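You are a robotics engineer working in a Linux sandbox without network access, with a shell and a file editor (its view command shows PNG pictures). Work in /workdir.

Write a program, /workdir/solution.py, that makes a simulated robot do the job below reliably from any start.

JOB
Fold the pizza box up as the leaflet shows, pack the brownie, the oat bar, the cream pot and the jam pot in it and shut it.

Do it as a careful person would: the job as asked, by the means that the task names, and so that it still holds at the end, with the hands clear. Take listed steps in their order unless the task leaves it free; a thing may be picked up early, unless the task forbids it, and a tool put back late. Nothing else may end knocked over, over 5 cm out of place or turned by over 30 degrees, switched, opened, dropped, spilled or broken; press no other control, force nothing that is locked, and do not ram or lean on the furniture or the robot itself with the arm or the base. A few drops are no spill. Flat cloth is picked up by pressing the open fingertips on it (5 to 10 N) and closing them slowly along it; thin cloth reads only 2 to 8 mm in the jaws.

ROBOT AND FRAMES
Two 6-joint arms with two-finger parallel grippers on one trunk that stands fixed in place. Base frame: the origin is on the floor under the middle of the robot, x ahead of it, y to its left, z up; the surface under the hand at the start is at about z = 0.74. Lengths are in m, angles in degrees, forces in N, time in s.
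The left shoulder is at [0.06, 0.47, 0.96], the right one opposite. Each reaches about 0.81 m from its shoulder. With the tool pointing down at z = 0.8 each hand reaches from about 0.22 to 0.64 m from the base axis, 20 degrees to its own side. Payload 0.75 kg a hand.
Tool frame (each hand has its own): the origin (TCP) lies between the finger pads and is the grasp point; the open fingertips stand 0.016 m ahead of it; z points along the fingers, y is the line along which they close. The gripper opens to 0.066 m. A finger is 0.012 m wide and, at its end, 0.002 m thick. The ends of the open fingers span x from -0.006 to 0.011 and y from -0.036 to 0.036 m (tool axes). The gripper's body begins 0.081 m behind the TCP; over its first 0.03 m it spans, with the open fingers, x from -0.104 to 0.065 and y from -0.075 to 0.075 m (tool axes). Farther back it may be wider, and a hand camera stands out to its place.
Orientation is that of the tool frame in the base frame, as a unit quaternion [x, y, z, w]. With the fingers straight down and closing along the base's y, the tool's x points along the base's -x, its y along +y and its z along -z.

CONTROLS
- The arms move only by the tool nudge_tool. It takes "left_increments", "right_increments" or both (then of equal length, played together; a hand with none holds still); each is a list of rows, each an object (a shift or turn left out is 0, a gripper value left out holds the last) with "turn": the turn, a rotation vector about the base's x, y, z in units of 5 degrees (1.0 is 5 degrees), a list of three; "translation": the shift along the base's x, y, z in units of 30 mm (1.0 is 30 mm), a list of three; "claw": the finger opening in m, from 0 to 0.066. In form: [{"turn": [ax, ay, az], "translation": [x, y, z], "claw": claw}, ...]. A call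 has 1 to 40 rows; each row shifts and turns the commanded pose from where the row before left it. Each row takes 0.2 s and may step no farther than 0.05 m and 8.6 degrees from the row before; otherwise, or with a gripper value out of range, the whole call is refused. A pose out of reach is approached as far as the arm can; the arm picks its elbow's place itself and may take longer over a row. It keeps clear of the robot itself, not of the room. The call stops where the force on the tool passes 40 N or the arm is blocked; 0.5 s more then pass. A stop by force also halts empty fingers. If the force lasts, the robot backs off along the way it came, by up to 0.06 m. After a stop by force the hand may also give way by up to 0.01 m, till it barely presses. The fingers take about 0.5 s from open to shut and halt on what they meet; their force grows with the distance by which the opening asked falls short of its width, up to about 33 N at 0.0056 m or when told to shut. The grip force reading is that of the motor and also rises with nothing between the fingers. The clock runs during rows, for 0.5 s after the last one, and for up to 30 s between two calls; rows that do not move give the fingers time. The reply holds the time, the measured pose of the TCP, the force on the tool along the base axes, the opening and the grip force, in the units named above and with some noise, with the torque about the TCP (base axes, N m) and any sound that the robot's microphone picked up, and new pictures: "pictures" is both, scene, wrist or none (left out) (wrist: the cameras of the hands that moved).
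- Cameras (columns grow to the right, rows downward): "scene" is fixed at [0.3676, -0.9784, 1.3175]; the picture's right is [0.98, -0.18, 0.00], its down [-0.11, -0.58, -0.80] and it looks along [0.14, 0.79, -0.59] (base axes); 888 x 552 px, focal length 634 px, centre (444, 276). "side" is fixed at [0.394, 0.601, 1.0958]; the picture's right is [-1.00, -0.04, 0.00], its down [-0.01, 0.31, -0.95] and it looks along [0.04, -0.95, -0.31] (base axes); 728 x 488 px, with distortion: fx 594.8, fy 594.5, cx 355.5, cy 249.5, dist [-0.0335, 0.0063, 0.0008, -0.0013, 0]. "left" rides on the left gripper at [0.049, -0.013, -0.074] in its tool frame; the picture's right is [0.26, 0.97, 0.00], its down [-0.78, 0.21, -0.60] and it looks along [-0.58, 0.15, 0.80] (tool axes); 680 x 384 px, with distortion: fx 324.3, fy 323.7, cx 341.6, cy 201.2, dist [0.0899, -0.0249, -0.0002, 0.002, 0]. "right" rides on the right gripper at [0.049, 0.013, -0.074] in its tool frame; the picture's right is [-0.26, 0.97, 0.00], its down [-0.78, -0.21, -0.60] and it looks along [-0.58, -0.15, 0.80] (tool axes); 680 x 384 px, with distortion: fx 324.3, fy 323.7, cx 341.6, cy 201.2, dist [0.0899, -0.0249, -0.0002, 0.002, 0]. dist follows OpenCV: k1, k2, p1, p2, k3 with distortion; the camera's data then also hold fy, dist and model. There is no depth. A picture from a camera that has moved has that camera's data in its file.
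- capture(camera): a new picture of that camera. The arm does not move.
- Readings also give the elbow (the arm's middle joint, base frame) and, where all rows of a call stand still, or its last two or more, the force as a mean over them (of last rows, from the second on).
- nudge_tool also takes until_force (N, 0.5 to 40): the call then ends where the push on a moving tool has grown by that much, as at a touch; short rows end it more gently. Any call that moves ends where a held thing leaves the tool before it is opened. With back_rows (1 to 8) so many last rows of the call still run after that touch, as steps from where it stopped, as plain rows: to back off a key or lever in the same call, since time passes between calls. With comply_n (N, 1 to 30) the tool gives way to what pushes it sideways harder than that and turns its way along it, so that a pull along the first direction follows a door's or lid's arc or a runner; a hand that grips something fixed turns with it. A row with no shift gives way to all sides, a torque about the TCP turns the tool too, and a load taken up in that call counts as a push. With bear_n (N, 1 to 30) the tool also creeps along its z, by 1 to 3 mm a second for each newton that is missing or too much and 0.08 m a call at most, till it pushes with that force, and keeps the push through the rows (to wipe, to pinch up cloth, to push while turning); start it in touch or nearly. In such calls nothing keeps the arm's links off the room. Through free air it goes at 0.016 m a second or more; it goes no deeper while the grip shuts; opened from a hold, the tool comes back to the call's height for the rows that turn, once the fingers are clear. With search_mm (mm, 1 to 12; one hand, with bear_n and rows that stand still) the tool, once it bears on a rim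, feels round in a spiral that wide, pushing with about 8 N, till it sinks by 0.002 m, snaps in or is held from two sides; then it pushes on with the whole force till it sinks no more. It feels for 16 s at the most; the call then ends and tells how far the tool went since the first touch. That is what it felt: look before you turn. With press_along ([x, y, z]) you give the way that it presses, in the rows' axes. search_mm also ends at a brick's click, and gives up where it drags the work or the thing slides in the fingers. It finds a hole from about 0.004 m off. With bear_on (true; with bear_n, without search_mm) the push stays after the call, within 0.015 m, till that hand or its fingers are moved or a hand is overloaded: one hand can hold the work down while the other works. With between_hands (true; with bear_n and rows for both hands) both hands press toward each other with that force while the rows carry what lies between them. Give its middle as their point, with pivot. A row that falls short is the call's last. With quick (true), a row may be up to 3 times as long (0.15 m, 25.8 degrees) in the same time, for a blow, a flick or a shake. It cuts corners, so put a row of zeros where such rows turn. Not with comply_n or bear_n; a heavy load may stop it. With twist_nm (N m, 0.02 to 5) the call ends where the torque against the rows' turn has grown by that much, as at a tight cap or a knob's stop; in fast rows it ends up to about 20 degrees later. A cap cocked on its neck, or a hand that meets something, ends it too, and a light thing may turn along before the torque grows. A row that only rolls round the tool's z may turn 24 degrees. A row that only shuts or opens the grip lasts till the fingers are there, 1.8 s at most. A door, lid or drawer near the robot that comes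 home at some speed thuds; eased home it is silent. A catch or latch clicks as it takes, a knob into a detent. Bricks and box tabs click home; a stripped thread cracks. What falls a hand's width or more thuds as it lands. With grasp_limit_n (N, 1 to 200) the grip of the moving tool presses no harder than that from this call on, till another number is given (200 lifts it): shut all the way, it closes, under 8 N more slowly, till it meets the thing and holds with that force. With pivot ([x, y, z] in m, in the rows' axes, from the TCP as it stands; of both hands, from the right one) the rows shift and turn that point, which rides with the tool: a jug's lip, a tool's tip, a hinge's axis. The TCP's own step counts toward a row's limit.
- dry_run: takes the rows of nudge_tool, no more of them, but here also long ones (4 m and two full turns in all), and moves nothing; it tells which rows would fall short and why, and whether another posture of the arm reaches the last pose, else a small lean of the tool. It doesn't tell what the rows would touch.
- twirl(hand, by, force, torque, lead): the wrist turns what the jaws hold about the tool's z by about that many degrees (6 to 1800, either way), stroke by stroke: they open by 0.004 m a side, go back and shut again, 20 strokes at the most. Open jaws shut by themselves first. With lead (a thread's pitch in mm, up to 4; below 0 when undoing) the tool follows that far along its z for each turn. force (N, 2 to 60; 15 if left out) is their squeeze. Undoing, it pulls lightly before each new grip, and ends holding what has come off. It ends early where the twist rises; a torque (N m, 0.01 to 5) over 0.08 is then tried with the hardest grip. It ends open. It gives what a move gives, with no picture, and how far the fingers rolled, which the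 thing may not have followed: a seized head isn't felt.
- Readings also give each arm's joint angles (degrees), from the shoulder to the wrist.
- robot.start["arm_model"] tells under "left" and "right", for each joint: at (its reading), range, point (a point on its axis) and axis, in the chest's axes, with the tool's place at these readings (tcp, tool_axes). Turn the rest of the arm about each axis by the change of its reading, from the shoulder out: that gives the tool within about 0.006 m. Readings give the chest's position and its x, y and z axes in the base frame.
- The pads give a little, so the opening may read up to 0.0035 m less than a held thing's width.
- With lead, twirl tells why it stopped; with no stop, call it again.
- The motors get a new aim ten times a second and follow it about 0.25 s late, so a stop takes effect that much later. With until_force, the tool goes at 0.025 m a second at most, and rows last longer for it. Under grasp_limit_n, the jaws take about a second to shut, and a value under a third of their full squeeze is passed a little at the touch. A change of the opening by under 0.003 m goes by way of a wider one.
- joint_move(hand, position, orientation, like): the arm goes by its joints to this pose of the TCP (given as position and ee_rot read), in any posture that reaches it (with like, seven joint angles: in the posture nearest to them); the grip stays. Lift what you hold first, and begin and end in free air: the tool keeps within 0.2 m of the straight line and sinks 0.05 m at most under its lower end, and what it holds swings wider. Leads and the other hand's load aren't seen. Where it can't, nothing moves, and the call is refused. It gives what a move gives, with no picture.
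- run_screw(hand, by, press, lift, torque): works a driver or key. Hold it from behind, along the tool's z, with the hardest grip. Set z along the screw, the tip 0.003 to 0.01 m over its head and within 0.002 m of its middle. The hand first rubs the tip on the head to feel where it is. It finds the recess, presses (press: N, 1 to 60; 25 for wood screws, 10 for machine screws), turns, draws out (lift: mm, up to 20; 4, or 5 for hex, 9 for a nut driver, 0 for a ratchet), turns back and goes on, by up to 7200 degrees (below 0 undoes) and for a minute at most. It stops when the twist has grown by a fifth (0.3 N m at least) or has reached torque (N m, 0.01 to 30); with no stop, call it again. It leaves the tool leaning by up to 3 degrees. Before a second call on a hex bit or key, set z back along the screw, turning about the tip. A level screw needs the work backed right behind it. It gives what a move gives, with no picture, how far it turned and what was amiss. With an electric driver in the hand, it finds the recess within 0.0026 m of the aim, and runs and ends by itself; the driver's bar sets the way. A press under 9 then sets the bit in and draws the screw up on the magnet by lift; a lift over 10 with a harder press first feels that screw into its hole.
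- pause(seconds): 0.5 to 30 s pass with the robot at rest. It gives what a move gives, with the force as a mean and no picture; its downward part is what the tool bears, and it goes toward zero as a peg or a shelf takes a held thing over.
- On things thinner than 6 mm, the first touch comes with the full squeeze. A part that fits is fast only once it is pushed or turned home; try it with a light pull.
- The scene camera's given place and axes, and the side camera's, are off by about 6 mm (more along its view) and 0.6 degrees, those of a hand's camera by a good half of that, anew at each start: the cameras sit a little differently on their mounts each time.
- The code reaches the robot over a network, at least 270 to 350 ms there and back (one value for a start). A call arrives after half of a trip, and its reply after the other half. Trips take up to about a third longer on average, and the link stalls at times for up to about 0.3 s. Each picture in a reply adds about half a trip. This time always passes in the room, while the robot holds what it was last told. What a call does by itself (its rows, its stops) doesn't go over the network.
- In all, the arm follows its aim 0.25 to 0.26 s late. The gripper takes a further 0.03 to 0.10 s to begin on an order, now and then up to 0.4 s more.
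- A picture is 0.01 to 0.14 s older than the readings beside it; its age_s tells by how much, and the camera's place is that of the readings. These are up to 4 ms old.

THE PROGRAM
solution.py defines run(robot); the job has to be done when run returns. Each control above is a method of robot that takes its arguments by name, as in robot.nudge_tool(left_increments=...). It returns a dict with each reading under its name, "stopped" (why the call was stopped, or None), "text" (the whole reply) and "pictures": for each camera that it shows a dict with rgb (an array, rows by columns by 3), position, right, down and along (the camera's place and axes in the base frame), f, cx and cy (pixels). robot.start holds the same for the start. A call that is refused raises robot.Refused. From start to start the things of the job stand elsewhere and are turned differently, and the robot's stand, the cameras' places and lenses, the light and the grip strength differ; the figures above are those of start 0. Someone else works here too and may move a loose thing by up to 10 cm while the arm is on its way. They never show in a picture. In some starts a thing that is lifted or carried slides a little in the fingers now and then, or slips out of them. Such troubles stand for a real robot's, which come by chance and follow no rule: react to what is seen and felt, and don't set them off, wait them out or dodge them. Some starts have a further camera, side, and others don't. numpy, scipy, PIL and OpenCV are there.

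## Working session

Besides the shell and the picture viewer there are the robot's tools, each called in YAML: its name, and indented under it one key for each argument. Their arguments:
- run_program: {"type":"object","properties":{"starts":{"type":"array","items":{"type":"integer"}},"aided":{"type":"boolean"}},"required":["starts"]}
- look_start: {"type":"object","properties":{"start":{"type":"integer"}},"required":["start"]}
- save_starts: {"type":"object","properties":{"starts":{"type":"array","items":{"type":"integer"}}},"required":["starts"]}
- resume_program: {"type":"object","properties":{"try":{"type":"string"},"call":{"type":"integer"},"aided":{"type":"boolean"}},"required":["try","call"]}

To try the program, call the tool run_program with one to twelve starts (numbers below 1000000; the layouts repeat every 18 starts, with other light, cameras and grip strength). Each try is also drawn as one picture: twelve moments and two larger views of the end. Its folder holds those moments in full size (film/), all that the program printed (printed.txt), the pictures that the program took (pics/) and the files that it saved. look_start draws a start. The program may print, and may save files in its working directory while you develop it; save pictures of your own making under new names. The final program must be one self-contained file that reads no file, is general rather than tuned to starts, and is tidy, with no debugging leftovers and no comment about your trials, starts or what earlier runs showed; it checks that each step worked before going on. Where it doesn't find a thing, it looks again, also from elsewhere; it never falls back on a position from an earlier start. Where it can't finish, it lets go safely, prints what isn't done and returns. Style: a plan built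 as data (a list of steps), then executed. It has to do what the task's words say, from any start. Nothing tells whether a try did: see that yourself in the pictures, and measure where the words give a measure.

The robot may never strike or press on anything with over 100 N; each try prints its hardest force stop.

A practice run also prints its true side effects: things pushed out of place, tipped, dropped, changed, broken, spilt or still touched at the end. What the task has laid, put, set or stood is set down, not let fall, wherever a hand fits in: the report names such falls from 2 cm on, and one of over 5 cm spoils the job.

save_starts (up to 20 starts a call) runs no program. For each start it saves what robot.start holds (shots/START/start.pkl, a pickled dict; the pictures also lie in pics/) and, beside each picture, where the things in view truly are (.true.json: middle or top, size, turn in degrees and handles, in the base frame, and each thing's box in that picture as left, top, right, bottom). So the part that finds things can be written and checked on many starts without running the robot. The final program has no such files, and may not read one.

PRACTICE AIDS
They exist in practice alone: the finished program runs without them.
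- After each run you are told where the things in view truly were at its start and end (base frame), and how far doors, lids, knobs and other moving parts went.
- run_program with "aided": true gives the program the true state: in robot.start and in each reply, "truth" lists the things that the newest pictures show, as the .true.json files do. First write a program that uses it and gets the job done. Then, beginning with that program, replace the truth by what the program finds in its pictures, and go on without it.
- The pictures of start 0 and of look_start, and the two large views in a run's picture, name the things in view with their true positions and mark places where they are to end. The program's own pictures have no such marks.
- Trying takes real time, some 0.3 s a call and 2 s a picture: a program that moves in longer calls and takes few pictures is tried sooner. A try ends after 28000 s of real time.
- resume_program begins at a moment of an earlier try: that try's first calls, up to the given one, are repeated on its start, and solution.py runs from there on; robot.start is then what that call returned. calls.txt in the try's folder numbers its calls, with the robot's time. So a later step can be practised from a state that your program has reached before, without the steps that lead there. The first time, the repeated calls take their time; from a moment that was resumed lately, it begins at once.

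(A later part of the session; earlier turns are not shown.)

```bash
cd /workdir/dev; ls; wc -l src/*.py; cat mk.sh; cat e.py
```

```text
a.png
all0.png
all1.png
an1.py
an14.py
an14b.py
an14c.py
an14d.py
an14e.py
an2.py
b.png
bench.py
cal.py
dry.py
e.py
e1.py
f00.png
f04.png
f05.png
f06.png
f07.png
f08.png
f09.png
f10.png
f11.png
f12.png
f13.png
f14.png
f15.png
f16.png
fit0.py
g1.py
kin.py
lag0.npy
lag13.npy
lag7.npy
lib0.py
lib1.py
lk.py
m1_old.py
meas0.pkl
meas13.pkl
meas7.pkl
mk.sh
mont.py
off.py
old
old_m4.py
pnp0.pkl
reach.py
snk.pkl
src
t1.py
t10.py
t11.py
t12.py
t13.py
t14.py
t15.py
t16.py
t17.py
t18.py
t19.py
t2.py
t20.py
t21.py
t22.py
t23.py
t3.py
t4.py
t5.py
t6.py
t7.py
t8.py
t9.py
tau0.npz
tau13.npz
tau7.npz
top.py
tv.py
util.py
v.py
x.py
x_old.py
x_old2.py
x_old3.py
   99 src/dev.py
  115 src/m0_geom.py
  109 src/m1_card.py
  333 src/m2_sight.py
  166 src/m3_arm.py
   92 src/m4_job.py
  338 src/m5_fold.py
  145 src/m6_lid.py
   85 src/m7_a_snack.py
  156 src/m7_pack.py
   30 src/m8_plan.py
 1668 total
cd /workdir/dev; cat src/m*.py src/dev.py cal.py x.py e.py > ../solution.py; python -m py_compile ../solution.py


def main(robot):
    job=Job(robot); Dev.th={t['name']:t for t in robot.start['truth']}
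    steps(job,PLAN[:1]); print('edge',job.edge)
    steps(job,PLAN[1:],('lock_front','lift_lid','raise_lid','tuck_flap','press_lid','hold_front'))
    job.call('pause',seconds=10)
```

```bash
cd /workdir/dev; cat src/m0_geom.py src/m1_card.py
```

```text
"""Fold a pizza box blank, pack four snacks in it and shut it.

Lengths are in mm and angles in degrees. The box frame lies on the table under the middle of
the box's floor: x toward its right side, y toward its lid, z up.
"""
import cv2
import numpy as np
from scipy.ndimage import map_coordinates
from scipy.spatial.transform import Rotation

X, Y, Z = np.eye(3)
TIP = np.array([3.2, 0, 16])
OPEN = 66.0


class Trouble(Exception):
    """A step could not be finished."""


def vec(*values):
    return np.array(values, float)


def unit(v):
    return v / np.linalg.norm(v, axis=-1, keepdims=True)


def polar(angle):
    return vec(np.cos(np.radians(angle)), np.sin(np.radians(angle)))


def ramp(value, low, high):
    return np.clip((value - low) / (high - low), 0, 1)


def turn(axis, angle):
    return cv2.Rodrigues(np.radians(angle) * np.asarray(axis, float))[0]


def rotvec(R):
    return Rotation.from_matrix(R).as_rotvec(degrees=True)


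def wrap(angle):
    return (angle + 180) % 360 - 180


class Pose:
    """A rigid placement; pose @ pose chains two, pose(points) carries points."""

    def __init__(self, p=(0, 0, 0), R=np.eye(3)):
        self.p, self.R = np.array(p, float), R

    def __matmul__(self, other):
        return Pose(self(other.p), self.R @ other.R)

    def __call__(self, points):
        return np.asarray(points, float) @ self.R.T + self.p

    def __add__(self, shift):
        return Pose(self.p + shift, self.R)

    def inv(self):
        return Pose(-self.p @ self.R, self.R.T)

    def toward(self, other, share):
        return Pose(self.p + share * (other.p - self.p), turn(rotvec(other.R @ self.R.T), share) @ self.R)


def swing(point, axis, angle):
    """The turn about a line."""
    R = turn(axis, angle)
    return Pose(point - R @ point, R)


class Chain:
    """An arm's six joints, from the shoulder to the middle between the fingertips."""
    JOINTS = [0, 1, 3, 4, 5, 6]

    def __init__(self, model, chest):
        self.zero = np.array(model['at'])[self.JOINTS]
        self.range = np.array(model['range'])[self.JOINTS]
        self.points = chest(1000 * np.array(model['point'])[self.JOINTS])
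        self.axes = unit(np.array(model['axis'])[self.JOINTS]) @ chest.R.T
        tool = Pose(1000 * np.array(model['tcp']), Rotation.from_matrix(np.array(model['tool_axes']).T).as_matrix())
        self.tool = chest @ tool @ Pose(TIP)

    def forward(self, q):
        """The fingertips' pose and each joint's axis and point."""
        R, p, axes, points = np.eye(3), np.zeros(3), np.empty((6, 3)), np.empty((6, 3))
        for i in range(6):
            axes[i], points[i] = R @ self.axes[i], R @ self.points[i] + p
            R = R @ turn(self.axes[i], q[i] - self.zero[i])
            p = points[i] - R @ self.points[i]
        return Pose(p, R) @ self.tool, axes, points

    def inverse(self, pose, q):
        """The joint angles near q for a pose, and how far they miss it."""
        for _ in range(40):
            now, axes, points = self.forward(q)
            miss = np.r_[pose.p - now.p, 200 * np.radians(rotvec(pose.R @ now.R.T))]
            if np.linalg.norm(miss) < 0.02:
                break
            J = np.vstack([np.cross(axes, now.p - points).T, 200 * axes.T])
            step = np.degrees(J.T @ np.linalg.solve(J @ J.T + 10 * np.eye(6), miss))
            q = np.clip(q + step * min(1, 20 / np.abs(step).max()), *self.range.T)
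        return q, np.linalg.norm(miss)

    def weight(self, q):
        """Roughly the torque that the arm's own weight puts on each joint, in N m."""
        pose, axes, points = self.forward(q)
        masses = [(0.9, pose(vec(15, 0, -136)), 6), (0.7, (points[2] + points[4]) / 2, 3), (1.2, (points[1] + points[2]) / 2, 2)]
        return sum(-0.00981 * kg * np.cross(axes, at - points)[:, 2] * (np.arange(6) < n) for kg, at, n in masses)


CARD = 3.0


class Panel:
    """A convex piece of the blank, as it lies flat, with the crease that joins it to its parent."""

    def __init__(self, parent, crease, out, outline):
        self.parent, self.out = parent, vec(*out, 0)
        self.crease, self.axis = vec(*crease, CARD / 2), np.cross(self.out, Z)
        self.outline = np.array(outline, float)
        along = np.roll(self.outline, -1, 0) - self.outline
        normals = unit(along[:, ::-1] * [1, -1])
        self.normals = normals * np.sign((self.outline[0] - self.outline.mean(0)) @ normals[0])
        self.planes = np.vstack([Z, -Z, np.c_[self.normals, np.zeros(len(normals))]])
        self.limits = np.r_[CARD, 0, (self.normals * self.outline).sum(1)]

    def covers(self, points):
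        return (points[:, :2] @ self.normals.T <= self.limits[2:]).all(1)


def strip(y0, half0, y1, half1, x=0):
    return [(x - half0, y0), (x + half0, y0), (x + half1, y1), (x - half1, y1)]


def blank():
    panels = {
        'floor': Panel(None, (0, 0), (0, 1), strip(-91.5, 86.5, 91.5, 86.5)),
        'front wall': Panel('floor', (0, -91.5), (0, -1), strip(-91.5, 88, -134.6, 88)),
        'wall top': Panel('front wall', (0, -134.6), (0, -1), strip(-134.6, 83.5, -141.6, 83.5)),
        'inner wall': Panel('wall top', (0, -141.6), (0, -1), strip(-141.6, 83.5, -182.3, 81.2)),
        'back wall': Panel('floor', (0, 91.5), (0, 1), strip(91.5, 87, 135.2, 87)),
        'lid': Panel('back wall', (0, 135.2), (0, 1), strip(135.2, 82.7, 308, 82.7)),
        'lid flap': Panel('lid', (0, 308.6), (0, 1), strip(308, 77.3, 342, 66))}
    for side, s in (('right', 1), ('left', -1)):
        for name, parent, crease, out, outline in [
                ('side', 'floor', (86.5, 0), (1, 0), [(86.5, -88), (129.8, -88), (129.8, 88), (86.5, 88)]),
                ('front ear', side + ' side', (0, -88), (0, -1), [(90, -88), (90, -143.8), (118, -143.8), (128, -123), (128, -88)]),
                ('back ear', side + ' side', (0, 88), (0, 1), [(90, 88), (90, 138.2), (118, 138.2), (128, 118), (128, 88)]),
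                ('lid wing', 'lid', (81.5, 0), (1, 0), [(82.7, 139.5), (94.5, 144.4), (106.8, 159), (117.3, 178.6), (117.3, 287), (82.7, 301.2)]),
                ('tab', 'inner wall', (0, -182), (0, -1), strip(-182.3, 16.5, -185.2, 15, 48))]:
            panels[f'{side} {name}'] = Panel(parent, np.multiply(crease, [s, 1]), np.multiply(out, [s, 1]), np.multiply(outline, [s, 1]))
    return panels


PANELS = blank()
NAMES = list(PANELS)
SLOTS = [Panel(None, (0, 0), (0, 1), strip(-86.8, 18, -82.4, 18, x)) for x in (-47.8, 47.8)]


def folded(angles):
    """Each panel's pose in the box frame."""
    poses = {'floor': Pose()}
    for name, panel in list(PANELS.items())[1:]:
        poses[name] = poses[panel.parent] @ swing(panel.crease, panel.axis, angles[name])
    return poses


def hangs_on(name, ancestor):
    return name is not None and (name == ancestor or hangs_on(PANELS[name].parent, ancestor))


def rim_points(panel, spacing):
    points, normals = [], []
    for a, b, normal in zip(panel.outline, np.roll(panel.outline, -1, 0), panel.normals):
        length = np.linalg.norm(b - a)
        if length > 8:
            for share in np.linspace(2.5 / length, 1 - 2.5 / length, max(2, round(length / spacing))):
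                points.append([*(a + share * (b - a)), CARD])
                normals.append([*normal, 0])
    return np.reshape(points, (-1, 3)), np.reshape(normals, (-1, 3))


def joined(points, normals):
    """Whether the blank goes on beyond these points of a panel's rim."""
    return np.any([panel.covers(points + 0.5 * normals) for panel in PANELS.values()], 0)


def card_edges():
    """Points on the cut edges of both faces and on the creases' outside, in the flat blank: panel, place and direction."""
    parts = []
    for name, panel in [*PANELS.items(), *(('floor', slot) for slot in SLOTS)]:
        points, normals = rim_points(panel, 5)
        slot = panel in SLOTS
        for face, keep in ((points, slot | ~joined(points, normals)), (points - CARD * Z, np.full(len(points), not slot))):
            parts.append((np.full(keep.sum(), NAMES.index(name)), face[keep], np.cross(Z, normals[keep])))
    return [np.concatenate(column) for column in zip(*parts)]


EDGE_PANEL, EDGE_POINT, EDGE_ALONG = card_edges()
WHITE = {name: np.r_[True, True, joined((panel.outline + np.roll(panel.outline, -1, 0)) / 2, panel.normals)] for name, panel in PANELS.items()}
OWNERS = np.array([[hangs_on(name, ancestor) for ancestor in NAMES] for name in NAMES])


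def cast(poses, origin, rays):
    """For rays in the box frame: how bright a face they first meet (1 white, less in shade, 0 none), and how far away."""
    depth, white = np.full(len(rays), np.inf), np.zeros(len(rays))
    for name, panel in PANELS.items():
        start, ways = poses[name].inv()(origin), rays @ poses[name].R
        rate = ways @ panel.planes.T + 1e-12
        reach = (panel.limits - panel.planes @ start) / rate
        entries = np.where(rate < 0, reach, -np.inf)
        enter = entries.max(1)
        hit = (enter > 0) & (enter < np.where(rate > 0, reach, np.inf).min(1)) & (enter < depth)
        faces = WHITE[name] * np.where(panel.planes @ poses[name].R[2] > 0.5, 1, 0.3)
        face = np.r_[1, faces[1:]][entries[hit].argmax(1)]
        if name == 'floor':
            face *= ~np.any([slot.covers(start + enter[hit, None] * ways[hit]) for slot in SLOTS], 0)
        depth[hit], white[hit] = enter[hit], face
    return white, depth
```

```bash
cd /workdir/dev; cat src/m2_sight.py src/m3_arm.py
```

```text
class Picture:
    """A camera's picture, with the lens and the place that the robot reports for it."""

    def __init__(self, camera, data, joints=None, opening=OPEN):
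        self.camera, self.rgb, self.joints, self.opening = camera, np.asarray(data['rgb']), joints, opening
        self.focal = vec(data['f'], data.get('fy', data['f']))
        self.centre = vec(data['cx'], data['cy'])
        self.dist = np.array(data.get('dist', np.zeros(5)), float)
        axes = Rotation.from_matrix(np.array([data['right'], data['down'], data['along']]).T).as_matrix()
        self.reported = Pose(1000 * np.array(data['position']), axes)
        self.size = vec(*self.rgb.shape[1::-1])
        self.blue = cv2.GaussianBlur(self.rgb[:, :, 2].astype(np.float32), (0, 0), 0.7)
        self.bright = np.percentile(self.blue, 97)
        self.glow = cv2.dilate(np.max(self.rgb, 2), np.ones((7, 7)))
        self.clear = np.ones(self.blue.shape, np.uint8)
        self.gaps = None

    def project(self, points):
        """Pixels of points given in the camera's axes."""
        xy = np.clip(points[..., :2] / np.maximum(points[..., 2:], 1), -1.5, 1.5)
        k1, k2, p1, p2, k3 = self.dist
        r = (xy * xy).sum(-1, keepdims=True)
        skew = 2 * xy * (xy @ [p2, p1])[..., None] + r * [p2, p1]
        return (xy * (1 + r * (k1 + r * (k2 + r * k3))) + skew) * self.focal + self.centre

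    def rays(self, pixels):
        xy = (pixels - self.centre) / self.focal
        for _ in range(5):
            rays = np.concatenate([xy, np.ones_like(xy[..., :1])], -1)
            xy = xy + (pixels - self.project(rays * 10)) / self.focal
        return unit(np.concatenate([xy, np.ones_like(xy[..., :1])], -1))

    def shows(self, pixels):
        inside = ((pixels > 5) & (pixels < self.size - 6)).all(-1)
        u, v = np.moveaxis(np.clip(pixels, 0, self.size - 1).astype(int), -1, 0)
        return inside & (self.clear[v, u] > 0)

    def lit(self, pixels):
        """Whether there is anything bright near these pixels."""
        u, v = np.moveaxis(np.clip(pixels, 0, self.size - 1).astype(int), -1, 0)
        return self.glow[v, u] > 0.3 * self.bright

    def gap(self, pixels, normals, most):
        """How far each pixel is from a white-to-dark edge that faces the way of its normal, as a share of most."""
        if self.gaps is None:
            level = np.log(self.blue + 0.08 * self.bright)
            gx, gy = (cv2.Sobel(level, cv2.CV_32F, *d) / 8 for d in ((1, 0), (0, 1)))
            ridge = cv2.Canny((gx * 2000).astype(np.int16), (gy * 2000).astype(np.int16), 130, 200, L2gradient=True) > 0
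            ridge &= (cv2.dilate(self.blue, np.ones((5, 5))) > 0.42 * self.bright) & (self.clear > 0)
            facing = np.degrees(np.arctan2(-gy, -gx))
            self.gaps = np.array([cv2.distanceTransform(np.uint8(~(ridge & (np.abs(wrap(facing - 22.5 * k)) < 28))), cv2.DIST_L2, 3) for k in range(16)])
        k = np.round(np.degrees(np.arctan2(normals[..., 1], normals[..., 0])) / 22.5).astype(int) % 16
        u, v = np.moveaxis(np.clip(pixels + 0.5, 0, self.size - 1).astype(int), -1, 0)
        return np.where(self.shows(pixels), np.minimum(self.gaps[k, v, u] / most, 1), 0.7)

    def edges(self, pixels, normals, reach, level=None):
        """The offset along each normal to a white-to-dark edge; whether there is one; whether the spot is lit."""
        steps = np.arange(-reach - 2, reach + 2.1, 0.5)
        line = pixels[:, None] + steps[None, :, None] * normals[:, None]
        value = map_coordinates(self.blue if level is None else level, [line[..., 1], line[..., 0]], order=1, mode='nearest')
        before, after = value[:, :-8], value[:, 8:]
        slope = value[:, 3:-5] - value[:, 5:-3]
        good = (np.minimum(after, value[:, 6:-2]) < 0.72 * before) & (before > 0.35 * self.bright)
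        k = (slope * good * (1 - 0.3 * np.abs(steps[4:-4]) / reach)).argmax(1)
        rows = np.arange(len(k))
        found = good[rows, k] & (k > 0) & (k < slope.shape[1] - 1)
        k = np.clip(k, 1, slope.shape[1] - 2)
        a, b, c = (slope[rows, k + i] for i in (-1, 0, 1))
        offset = steps[k + 4] + 0.5 * np.clip(0.5 * (a - c) / np.minimum(a - 2 * b + c, -1e-6), -1, 1)
        return offset, found, value.max(1) > 0.35 * self.bright


def against_wood(rgb):
    """How much lighter, redder and yellower than the table each pixel is, in logarithms."""
    red, green, blue = np.moveaxis(np.log(cv2.GaussianBlur(np.float32(rgb), (0, 0), 0.6) + 4), -1, 0)
    shades = np.dstack([red, red - green, green - blue])
    wood = (np.abs(shades - [4.9, 0.3, 0.39]) < [0.7, 0.12, 0.13]).all(-1)
    return shades - np.float32(np.median(shades[wood], 0) if wood.sum() > 500 else [4.9, 0.3, 0.39])


def finger_edges():
    """Points on the outline of the open fingertips as a hand's camera sees them, in the fingertips' frame."""
    points, dark, along = [], [], []
    for s in (1, -1):
        high, low = vec(4.8, 32.7 * s, 0), vec(-4.8, 32.7 * s, 0)
        for a, b, inward in [(high, low, -Z), (low, low + vec(-4, s, -12), X), (high + vec(0.3, 1.2 * s, 0), high + vec(2.4, 7.5 * s, -12), -X)]:
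            for share in np.linspace(0.2, 0.8, 6):
                points.append(a + share * (b - a))
                along.append(unit(b - a))
                dark.append(inward)
    return np.array(points), np.array(along), np.array(dark)


FINGER_POINT, FINGER_ALONG, FINGER_DARK = finger_edges()
FINGER_HULL = np.array([(6.8, 31, 2), (-6.5, 31, 2), (6.8, 36, 2), (18, 35, -62), (-28, 35, -62), (14, 74, -62), (-28, 74, -62)])


class Sight:
    """What the pictures tell, as one Kalman filter: the box's place and fold angles, and the errors of the
    arms' readings and of the cameras' mounts. Each picture's card edges are matched with a model of the blank."""

    def __init__(self, chains):
        self.chains, self.index, spread = chains, {}, []
        parts = [('box', [150, 150, 2, 30]), ('folds', [0.01] * len(NAMES)), ('scene', [8] * 3 + [0.7] * 3), ('shake', [0.3] * 3 + [0.08] * 3)]
        for hand in chains:
            parts += [(hand, [3, 3, 5, 0.3, 0.3, 0.3]), (hand + ' foot', [4, 4, 4]),
                      (hand + ' joints', [0.8, 1, 1, 2, 2, 3.5]), (hand + ' sag', [0.001, 0.05, 0.05, 0.3, 0.3, 0.001])]
        for name, sigmas in parts:
            self.index[name] = np.arange(len(spread), len(spread) + len(sigmas))
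            spread += sigmas
        self.x, self.P = np.zeros(len(spread)), np.diag(np.square(spread))
        self.x[self.index['box']] = 430, -220, 740, 180
        for hand in chains:
            self.x[self.index[hand + ' sag']] = 0, 0.08, 0, -0.25, -0.35, 0

    def __getitem__(self, name):
        return self.x[self.index[name]]

    def fold_index(self, name):
        return self.index['folds'][NAMES.index(name)]

    @property
    def box(self):
        return Pose(self['box'][:3], turn(Z, self['box'][3]))

    @property
    def angles(self):
        return dict(zip(NAMES, self['folds']))

    def bend(self, hand, q):
        """How far the true joint angles lie from their readings."""
        return self[hand + ' joints'] + self[hand + ' sag'] * self.chains[hand].weight(q)

    def hand(self, hand, q):
        """Where the fingertips truly are at these joint readings."""
        return self.chains[hand].forward(q + self.bend(hand, q))[0] + self[hand + ' foot']

    def doubt(self, shift=0.0, spin=0.0, folds=None):
        """Allow for the box having moved, and for creases having changed by about so much: {panel: (angle, spread)}."""
        i = self.index['box']
        self.P[i, i] += np.square([shift, shift, 0, spin])
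        for name, (angle, spread) in (folds or {}).items():
            i = self.fold_index(name)
            self.P[i, :] = self.P[:, i] = 0
            self.x[i], self.P[i, i] = angle, spread ** 2

    def mount(self, picture):
        """A hand camera's pose in the fingertips' frame."""
        given = self.chains[picture.camera].forward(picture.joints)[0].inv() @ picture.reported
        return given @ Pose(self[picture.camera][:3], turn(self[picture.camera][3:], 1))

    def eye(self, picture):
        if picture.joints is None:
            pose = picture.reported @ Pose(self['scene'][:3], turn(self['scene'][3:], 1))
        else:
            pose = self.hand(picture.camera, picture.joints) @ self.mount(picture)
        return pose @ Pose(self['shake'][:3], turn(self['shake'][3:], 1))

    def mask_fingers(self, picture):
        if picture.joints is not None:
            for s in (1, -1):
                pixels = picture.project(self.mount(picture).inv()((FINGER_HULL + (picture.opening - OPEN) / 2 * Y) * [1, s, 1]))
                cv2.fillConvexPoly(picture.clear, cv2.convexHull(pixels.astype(np.int32)), 0)

    def outline(self, picture, among=None):
        """The model's white-to-dark edges in a picture: their numbers, places in the box frame, pixels, normals and brightness."""
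        poses, eye = folded(self.angles), self.box.inv() @ self.eye(picture)
        n = np.arange(len(EDGE_PANEL)) if among is None else np.flatnonzero(among[EDGE_PANEL])
        R, p = (np.array([getattr(poses[name], part) for name in NAMES])[EDGE_PANEL[n]] for part in 'Rp')
        points = np.einsum('nij,nj->ni', R, EDGE_POINT[n]) + p
        local = eye.inv()(points)
        pixels = picture.project(local)
        run = picture.project(eye.inv()(points + np.einsum('nij,nj->ni', R, EDGE_ALONG[n]))) - pixels
        keep = picture.shows(pixels) & (local[:, 2] > 20) & (np.linalg.norm(run, axis=1) > 0.25 * picture.focal[0] / local[:, 2])
        n, points, pixels, normals = n[keep], points[keep], pixels[keep], unit(run[keep])[:, ::-1] * [1, -1]
        probes = pixels[:, None] + vec(-1.7, -0.5, 0.5, 1.7)[:, None] * normals[:, None]
        bright, depth = (a.reshape(-1, 4) for a in cast(poses, eye.p, picture.rays(probes.reshape(-1, 2)) @ eye.R.T))
        white = bright > 0
        own = np.abs(depth[:, 1:3].min(1) - np.linalg.norm(points - eye.p, axis=1)) < 5
        keep = own & (white[:, 0] == white[:, 1]) & (white[:, 1] != white[:, 2]) & (white[:, 2] == white[:, 3])
        return n[keep], points[keep], pixels[keep], (normals * np.where(white[:, :1], 1, -1))[keep], bright[keep].max(1)

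    def slopes(self, picture, n, points):
        """How the pixels of these model points move with each entry of the state."""
        box, eye, poses = self.box, self.eye(picture), folded(self.angles)
        world, degree = box(points), np.radians(1)
        moves = np.zeros((len(points), len(self.x), 3))
        i = self.index['box']
        moves[:, i[:3]] = np.eye(3)
        moves[:, i[3]] = degree * np.cross(Z, world - box.p)
        for k, name in enumerate(NAMES[1:], 1):
            hinge = box @ poses[name]
            moves[:, self.fold_index(name)] = degree * OWNERS[EDGE_PANEL[n], k, None] * np.cross(hinge.R @ PANELS[name].axis, world - hinge(PANELS[name].crease))
        if picture.joints is not None:
            hand = picture.camera
            _, axes, joints = self.chains[hand].forward(picture.joints + self.bend(hand, picture.joints))
            moves[:, self.index[hand + ' foot']] = -np.eye(3)
            moves[:, self.index[hand + ' joints']] = -degree * np.cross(axes, world[:, None] - joints)
            moves[:, self.index[hand + ' sag']] = moves[:, self.index[hand + ' joints']] * self.chains[hand].weight(picture.joints)[:, None]
        return self.lens_slopes(picture, eye.inv()(world), moves @ eye.R, (picture.camera, 'shake'))

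    def lens_slopes(self, picture, local, moves, mounts):
        for name in mounts:
            moves[:, self.index[name][:3]] = -np.eye(3)
            moves[:, self.index[name][3:]] = -np.radians(1) * np.cross(np.eye(3), local[:, None])
        lens = np.stack([picture.project(local + 0.5 * d) - picture.project(local - 0.5 * d) for d in np.eye(3)], 1)
        return moves @ lens

    def correct(self, prior, slopes, offsets, weights):
        """One step of the iterated update; returns the covariance that goes with it."""
        info = np.linalg.inv(self.P) + slopes.T @ (weights[:, None] * slopes)
        self.x = prior + np.linalg.solve(info, slopes.T @ (weights * (offsets + slopes @ (self.x - prior))))
        return np.linalg.inv(info)

    def see_fingers(self, picture):
        """Place a hand's camera on its hand by where it shows the open fingertips."""
        prior, level = self.x.copy(), cv2.GaussianBlur(np.float32(picture.rgb.max(2)), (0, 0), 0.7)
        for reach in (20, 12, 6, 3, 2):
            back = self.mount(picture).inv()
            pixels = picture.project(back(FINGER_POINT))
            normals = unit(picture.project(back(FINGER_POINT + FINGER_ALONG)) - pixels)[:, ::-1] * [1, -1]
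            normals *= np.sign(((picture.project(back(FINGER_POINT + FINGER_DARK)) - pixels) * normals).sum(1))[:, None]
            offsets, found, _ = picture.edges(pixels, normals, reach, level)
            slopes = self.lens_slopes(picture, back(FINGER_POINT), np.zeros((len(pixels), len(self.x), 3)), (picture.camera,))
            after = self.correct(prior, np.einsum('ndk,nk->nd', slopes, normals), offsets, 0.3 * found / (1 + (3 * offsets / reach) ** 2))
        if found.mean() < 0.75 or np.median(np.abs(offsets)) > 0.8:
            self.x = prior
            return False
        self.P = after
        return True

    def search(self, picture, prior, among):
        """Move the state to where the model's edges lie best on the picture's, within what is in doubt."""
        n, points, pixels, normals, _ = self.outline(picture, among)
        if len(n) < 12:
            return
        some = np.linspace(0, len(n) - 1, min(len(n), 160)).astype(int)
        pixels, normals, root = pixels[some], normals[some], np.linalg.cholesky(self.P)
        slopes = np.einsum('ndk,de->nke', self.slopes(picture, n[some], points[some]), root)
        _, strength, modes = np.linalg.svd(slopes.reshape(-1, len(root)), full_matrices=False)
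        strength /= np.sqrt(len(some))
        modes = modes[strength > 1]
        if not len(modes):
            return
        slopes, random = slopes @ modes.T, np.random.default_rng(len(n))
        here = modes @ np.linalg.solve(root, self.x - prior)
        best = np.zeros((1, len(modes)))
        for spread in np.geomspace(1.3 * strength[0], 1, 7):
            trials = best[random.integers(len(best), size=900)] + random.normal(size=(900, len(modes))) * np.minimum(1, spread / strength[:len(modes)])
            trials = np.vstack([best, trials])
            cost = picture.gap(pixels + np.einsum('nke,te->tnk', slopes, trials), normals, 3 + 0.6 * spread).mean(1)
            best = trials[np.argsort(cost + 0.004 * ((trials + here) ** 2).sum(1))[:20]]
        self.x = self.x + root @ modes.T @ best[0]

    def update(self, picture, among=None, least=0.5):
        """Take in a picture. False, with nothing changed, if the model does not fit it."""
        i = self.index['shake']
        self.P[i, :] = self.P[:, i] = 0
        self.x[i], self.P[i, i] = 0, np.square([0.3] * 3 + [0.08] * 3)
        prior, self.shown = self.x.copy(), 0
        self.mask_fingers(picture)
        self.search(picture, prior, among)
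        for reach in (8, 5, 3, 2.5, 2.5):
            n, points, pixels, normals, bright = self.outline(picture, among)
            if len(n) < 12:
                self.x = prior
                return False
            offsets, found, lit = picture.edges(pixels, normals, reach)
            slopes = np.einsum('ndk,nk->nd', self.slopes(picture, n, points), normals)
            after = self.correct(prior, slopes, offsets, 0.2 * found / (1 + (3 * offsets / reach) ** 2))
        near = found & (np.abs(offsets) < 1.5)
        self.shown = bright @ lit
        self.match = bright @ near / max(self.shown, 1), near.sum()
        if bright @ near < max(12, least * self.shown):
            self.x = prior
            return False
        self.P = after
        return True

    def find_box(self, picture, span, spin, among=None):
        """Look for the box, folded as it is, anywhere within span and spin of where it was thought to be."""
        _, points, pixels, normals, _ = self.outline(picture, among)
        some = np.linspace(0, len(points) - 1, 100).astype(int)
        back, origin, places = self.eye(picture).inv(), self['box'], []
        shifts = np.mgrid[-span:span + 1:10, -span:span + 1:10, 0:1].reshape(3, -1).T + origin[:3]
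        for change in np.arange(-spin, spin + 1, 3):
            trial = picture.project(back(shifts[:, None] + points[some] @ turn(Z, origin[3] + change).T))
            cost = picture.gap(trial, normals[some] @ turn(Z, change)[:2, :2], 12).mean(1)
            places.append((cost.min(), *shifts[cost.argmin()], origin[3] + change))
        x, P, i = self.x, self.P, self.index['box'][[0, 1, 3]]
        for _, *place in sorted(places)[:4]:
            self.x, self.P = x.copy(), P.copy()
            self.x[self.index['box']] = place
            self.P[i, :] = self.P[:, i] = 0
            self.P[i, i] = np.square([12, 12, 3])
            if self.update(picture, among):
                return True
        self.x, self.P = x, P
        return False

    def scan(self, pictures, name, low, high, among):
        """Try a crease at all angles in a range; keep the one that the pictures bear out best."""
        i, angles, scores = self.fold_index(name), np.arange(low, high + 1, 2.0), []
        for self.x[i] in angles:
            score = 0
            for picture in pictures:
                n, _, pixels, normals, _ = self.outline(picture, among)
                near = picture.joints is not None
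                lit = picture.lit(pixels)
                score += (1 if near else 0.5) * (lit * (0.6 - picture.gap(pixels, normals, 7 if near else 3))).sum()
            scores.append(score)
        self.doubt(folds={name: (angles[np.argmax(scores)], 2.5)})
        self.scores = angles, np.array(scores)
        return max(scores)

    @staticmethod
    def moved(ranges):
        """For each panel, which of these creases move it."""
        return OWNERS[:, [name in ranges for name in NAMES]]

    def observe(self, pictures, ranges, shift):
        """Take in pictures after the box may have slid by about shift, and creases may have moved within ranges.
        False if one of them shows enough of the box's place and does not fit."""
        names, moved = [name for name in NAMES if name in ranges], self.moved(ranges)
        self.doubt(shift, shift / 4, {name: (np.clip(self.angles[name], *ranges[name]), 0.01) for name in names})
        found = [(self.update(picture, ~moved.any(1), 0.38 if names else 0.45), self.shown > 60) for picture in pictures]
        if not any(fits for fits, _ in found) or found[0] == (False, True):
            return False
        for k, name in enumerate(names):
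            self.scan(pictures, name, *ranges[name], moved[:, k] & ~moved[:, k + 1:].any(1))
        return not names or any([self.update(picture, least=0.45) for picture in pictures])


FRICTION = vec(0.15, 0.75, 0.4, 0.1, 0.15, 0.15)
STIFFNESS = vec(2.2, 4.4, 4, 1.35, 2.5, 0.18)
# Rays of the right hand's camera in the tool's axes: its middle, and one that passes clear of the fingers.
AHEAD, ABOVE_TIPS = vec(-0.58, -0.15, 0.8), vec(-0.33, -0.09, 0.94)


def down(azimuth):
    """Fingers straight down, with the camera's side toward this azimuth."""
    return turn(Z, azimuth) @ np.diag([1.0, -1, -1])


class Arm:
    """Moves one hand's fingertips to true poses in the base frame, allowing for the joints' errors, friction and give."""

    def __init__(self, job, name):
        self.job, self.name, self.chain = job, name, job.sight.chains[name]
        self.slack = np.zeros(6)
        self.claw = 1000 * self.reading('gripper_width')
        self.anchor()

    def reading(self, name):
        return np.array(self.job.reply[f'{self.name}_{name}'])

    @property
    def q(self):
        tool = Pose(1000 * self.reading('position'), Rotation.from_quat(self.reading('ee_rot')).as_matrix())
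        return self.chain.inverse(tool @ Pose(TIP), self.reading('joint angles')[Chain.JOINTS])[0]

    @property
    def pose(self):
        return self.job.sight.hand(self.name, self.q)

    @property
    def width(self):
        return 1000 * float(self.reading('gripper_width'))

    def anchor(self):
        """Reckon the next move from where the hand has come to rest."""
        self.q_goal, self.goal, self.load = self.q, self.pose, np.zeros(6)
        self.aim = self.chain.forward(self.q_goal + FRICTION * self.slack)[0]

    def solve(self, pose, q=None):
        """The joint readings at which the fingertips have this pose, and how far they miss it."""
        sight, miss = self.job.sight, 0
        if q is None:
            way = pose.p - 200 * pose.R[:, 2] - self.chain.points[0]
            mirror = np.sign(self.chain.axes[0, 2])
            q = vec(mirror * np.degrees(np.arctan2(way[1], way[0])), 25, 80, 0, 70, 0)
            q[5] = mirror * rotvec(self.chain.forward(q)[0].R.T @ pose.R)[2]
        for _ in range(2):
            bend = sight.bend(self.name, q)
            q, miss = self.chain.inverse(pose + -sight[self.name + ' foot'], q + bend)
            q = q - bend
        return q, miss

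    def reaches(self, pose):
        """Whether the pose is in easy reach."""
        q, miss = self.solve(pose)
        return miss < 1 and q[2] > 36

    def easier(self, path):
        """Which of two ways round, 1 or -1, the wrist takes a path with less strain."""
        return min((1, -1), key=lambda side: max(abs(q[5]) + 100 * miss for q, miss in map(self.solve, path(side))))

    def facing(self, target, R, distance, ray=AHEAD):
        """A pose in reach from which the hand's camera has a point in view, along this ray."""
        pose = Pose(target - R @ ((distance * ray + vec(46, 13, -90)) * [1, 1 if self.name == 'right' else -1, 1]), R)
        for _ in range(15):
            if not self.reaches(pose):
                pose += 20 * unit((self.chain.points[0] - pose.p) * [1, 1, 0])
        return pose

    def rows_to(self, q, claw):
        """The rows that take the command on to these joint readings."""
        self.slack = np.clip(self.slack + (q - self.q_goal) / 0.12, -1, 1)
        if self.load[2] < -10:
            self.slack[1] = max(self.slack[1], 0.2)
        pose, axes, points = self.chain.forward(q)
        give = (np.cross(axes, pose.p - points) @ self.load[:3] + axes @ self.load[3:]) / 1000 / STIFFNESS
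        aim = self.chain.forward(q + FRICTION * self.slack + give)[0]
        shift, spin = aim(-TIP) - self.aim(-TIP), rotvec(aim.R @ self.aim.R.T)
        count = int(max(np.linalg.norm(shift) / 49, np.linalg.norm(spin) / 8.5)) + 1
        self.q_goal, self.aim = q, aim
        row = {'translation': (shift / count / 30).tolist(), 'turn': (spin / count / 5).tolist(), 'claw': float(np.clip(claw, 0, OPEN)) / 1000}
        return [row] * count

    def send(self, rows, free, **options):
        for first in range(0, len(rows), 40):
            reply = self.job.call('nudge_tool', **{self.name + '_increments': rows[first:first + 40]}, **options)
            if reply['stopped']:
                self.slack = np.zeros(6)
                break
        if free or reply['stopped']:
            self.anchor()
        return reply

    def move(self, *path, claw=None, step=30, spin=7, free=True, push=None, wait=0, **options):
        """Go straight from pose to pose; claw may list one opening for each. push is the force and the torque
        (N mm, about the fingertips) to put on what the fingers touch; in touch it lasts till another is given."""
        rows, stops, start = [], [], self.load
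        end = push if push is not None else np.zeros(6) if free else start
        for pose, self.claw in zip(path, np.broadcast_to(self.claw if claw is None else claw, len(path))):
            count = int(max(np.linalg.norm(pose.p - self.goal.p) / step, np.linalg.norm(rotvec(pose.R @ self.goal.R.T)) / spin)) + 1
            stops += [(self.goal.toward(pose, i / count), self.claw) for i in range(1, count + 1)]
            self.goal = pose
        stops += stops[-1:] * wait
        for i, (pose, opening) in enumerate(stops, 1):
            q, miss = self.solve(pose, self.q_goal)
            if miss > 6:
                raise Trouble(f'the {self.name} hand cannot reach {pose.p.round()}')
            self.load = start + (end - start) * min(1, i / min(3, len(stops)))
            rows += self.rows_to(q, opening)
        return self.send(rows, free, **options)

    def travel(self, pose, claw=None, height=850):
        """Go to a pose by the joints, through free air, with the fingertips at that height or higher on the way."""
        self.claw = self.claw if claw is None else claw
        q, miss = self.solve(pose)
        if miss > 2:
            raise Trouble(f'the {self.name} hand cannot reach {pose.p.round()}')
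        stops = [self.solve(self.goal + max(0, height - self.goal.p[2]) * Z, self.q_goal)[0], self.solve(pose + max(0, height - pose.p[2]) * Z, q)[0], q]
        rows, self.goal, self.load = [], pose, np.zeros(6)
        for stop in stops:
            start = self.q_goal
            count = int(np.max(np.abs(stop - start) / [5, 5, 5, 7, 7, 7.5]) + 0.9)
            for i in range(1, count + 1):
                rows += self.rows_to(start + (stop - start) * i / count, self.claw)
        return self.send(rows or self.rows_to(q, self.claw), True)

    def park(self):
        """Get out of the other hand's way and out of the pictures."""
        pose = Pose([370, 520, 980], down(180)) if self.name == 'left' else Pose([330, -430, 1010], down(190))
        if np.linalg.norm(self.goal.p - pose.p) > 30:
            self.travel(pose, claw=OPEN, height=900 if self.name == 'left' else 1000)

    def settle(self, pose, within=1.2, tries=3, **options):
        """Correct what the soft joints have left of a move."""
        for _ in range(tries):
            now = self.pose
            if np.linalg.norm(now.p - pose.p) < within and np.linalg.norm(rotvec(now.R @ pose.R.T)) < 0.6 * within:
                break
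            self.move(pose, wait=1, **options)


class Cell:
    """The robot, its arms and what it has seen."""

    def __init__(self, robot):
        self.robot, self.reply = robot, robot.start
        chest = Pose(1000 * np.array(self.reply['chest position']), np.array(self.reply['chest axes']).T)
        self.sight = Sight({hand: Chain(self.reply['arm_model'][hand], chest) for hand in ('right', 'left')})
        self.right, self.left = Arm(self, 'right'), Arm(self, 'left')

    def call(self, control, **arguments):
        reply = getattr(self.robot, control)(**arguments)
        self.reply = {**self.reply, **reply}
        return reply

    def picture(self, camera):
        data = self.call('capture', camera=camera)['pictures'][camera]
        if camera == 'scene':
            return Picture(camera, data)
        arm = getattr(self, camera)
        return Picture(camera, data, arm.q, arm.width)
```

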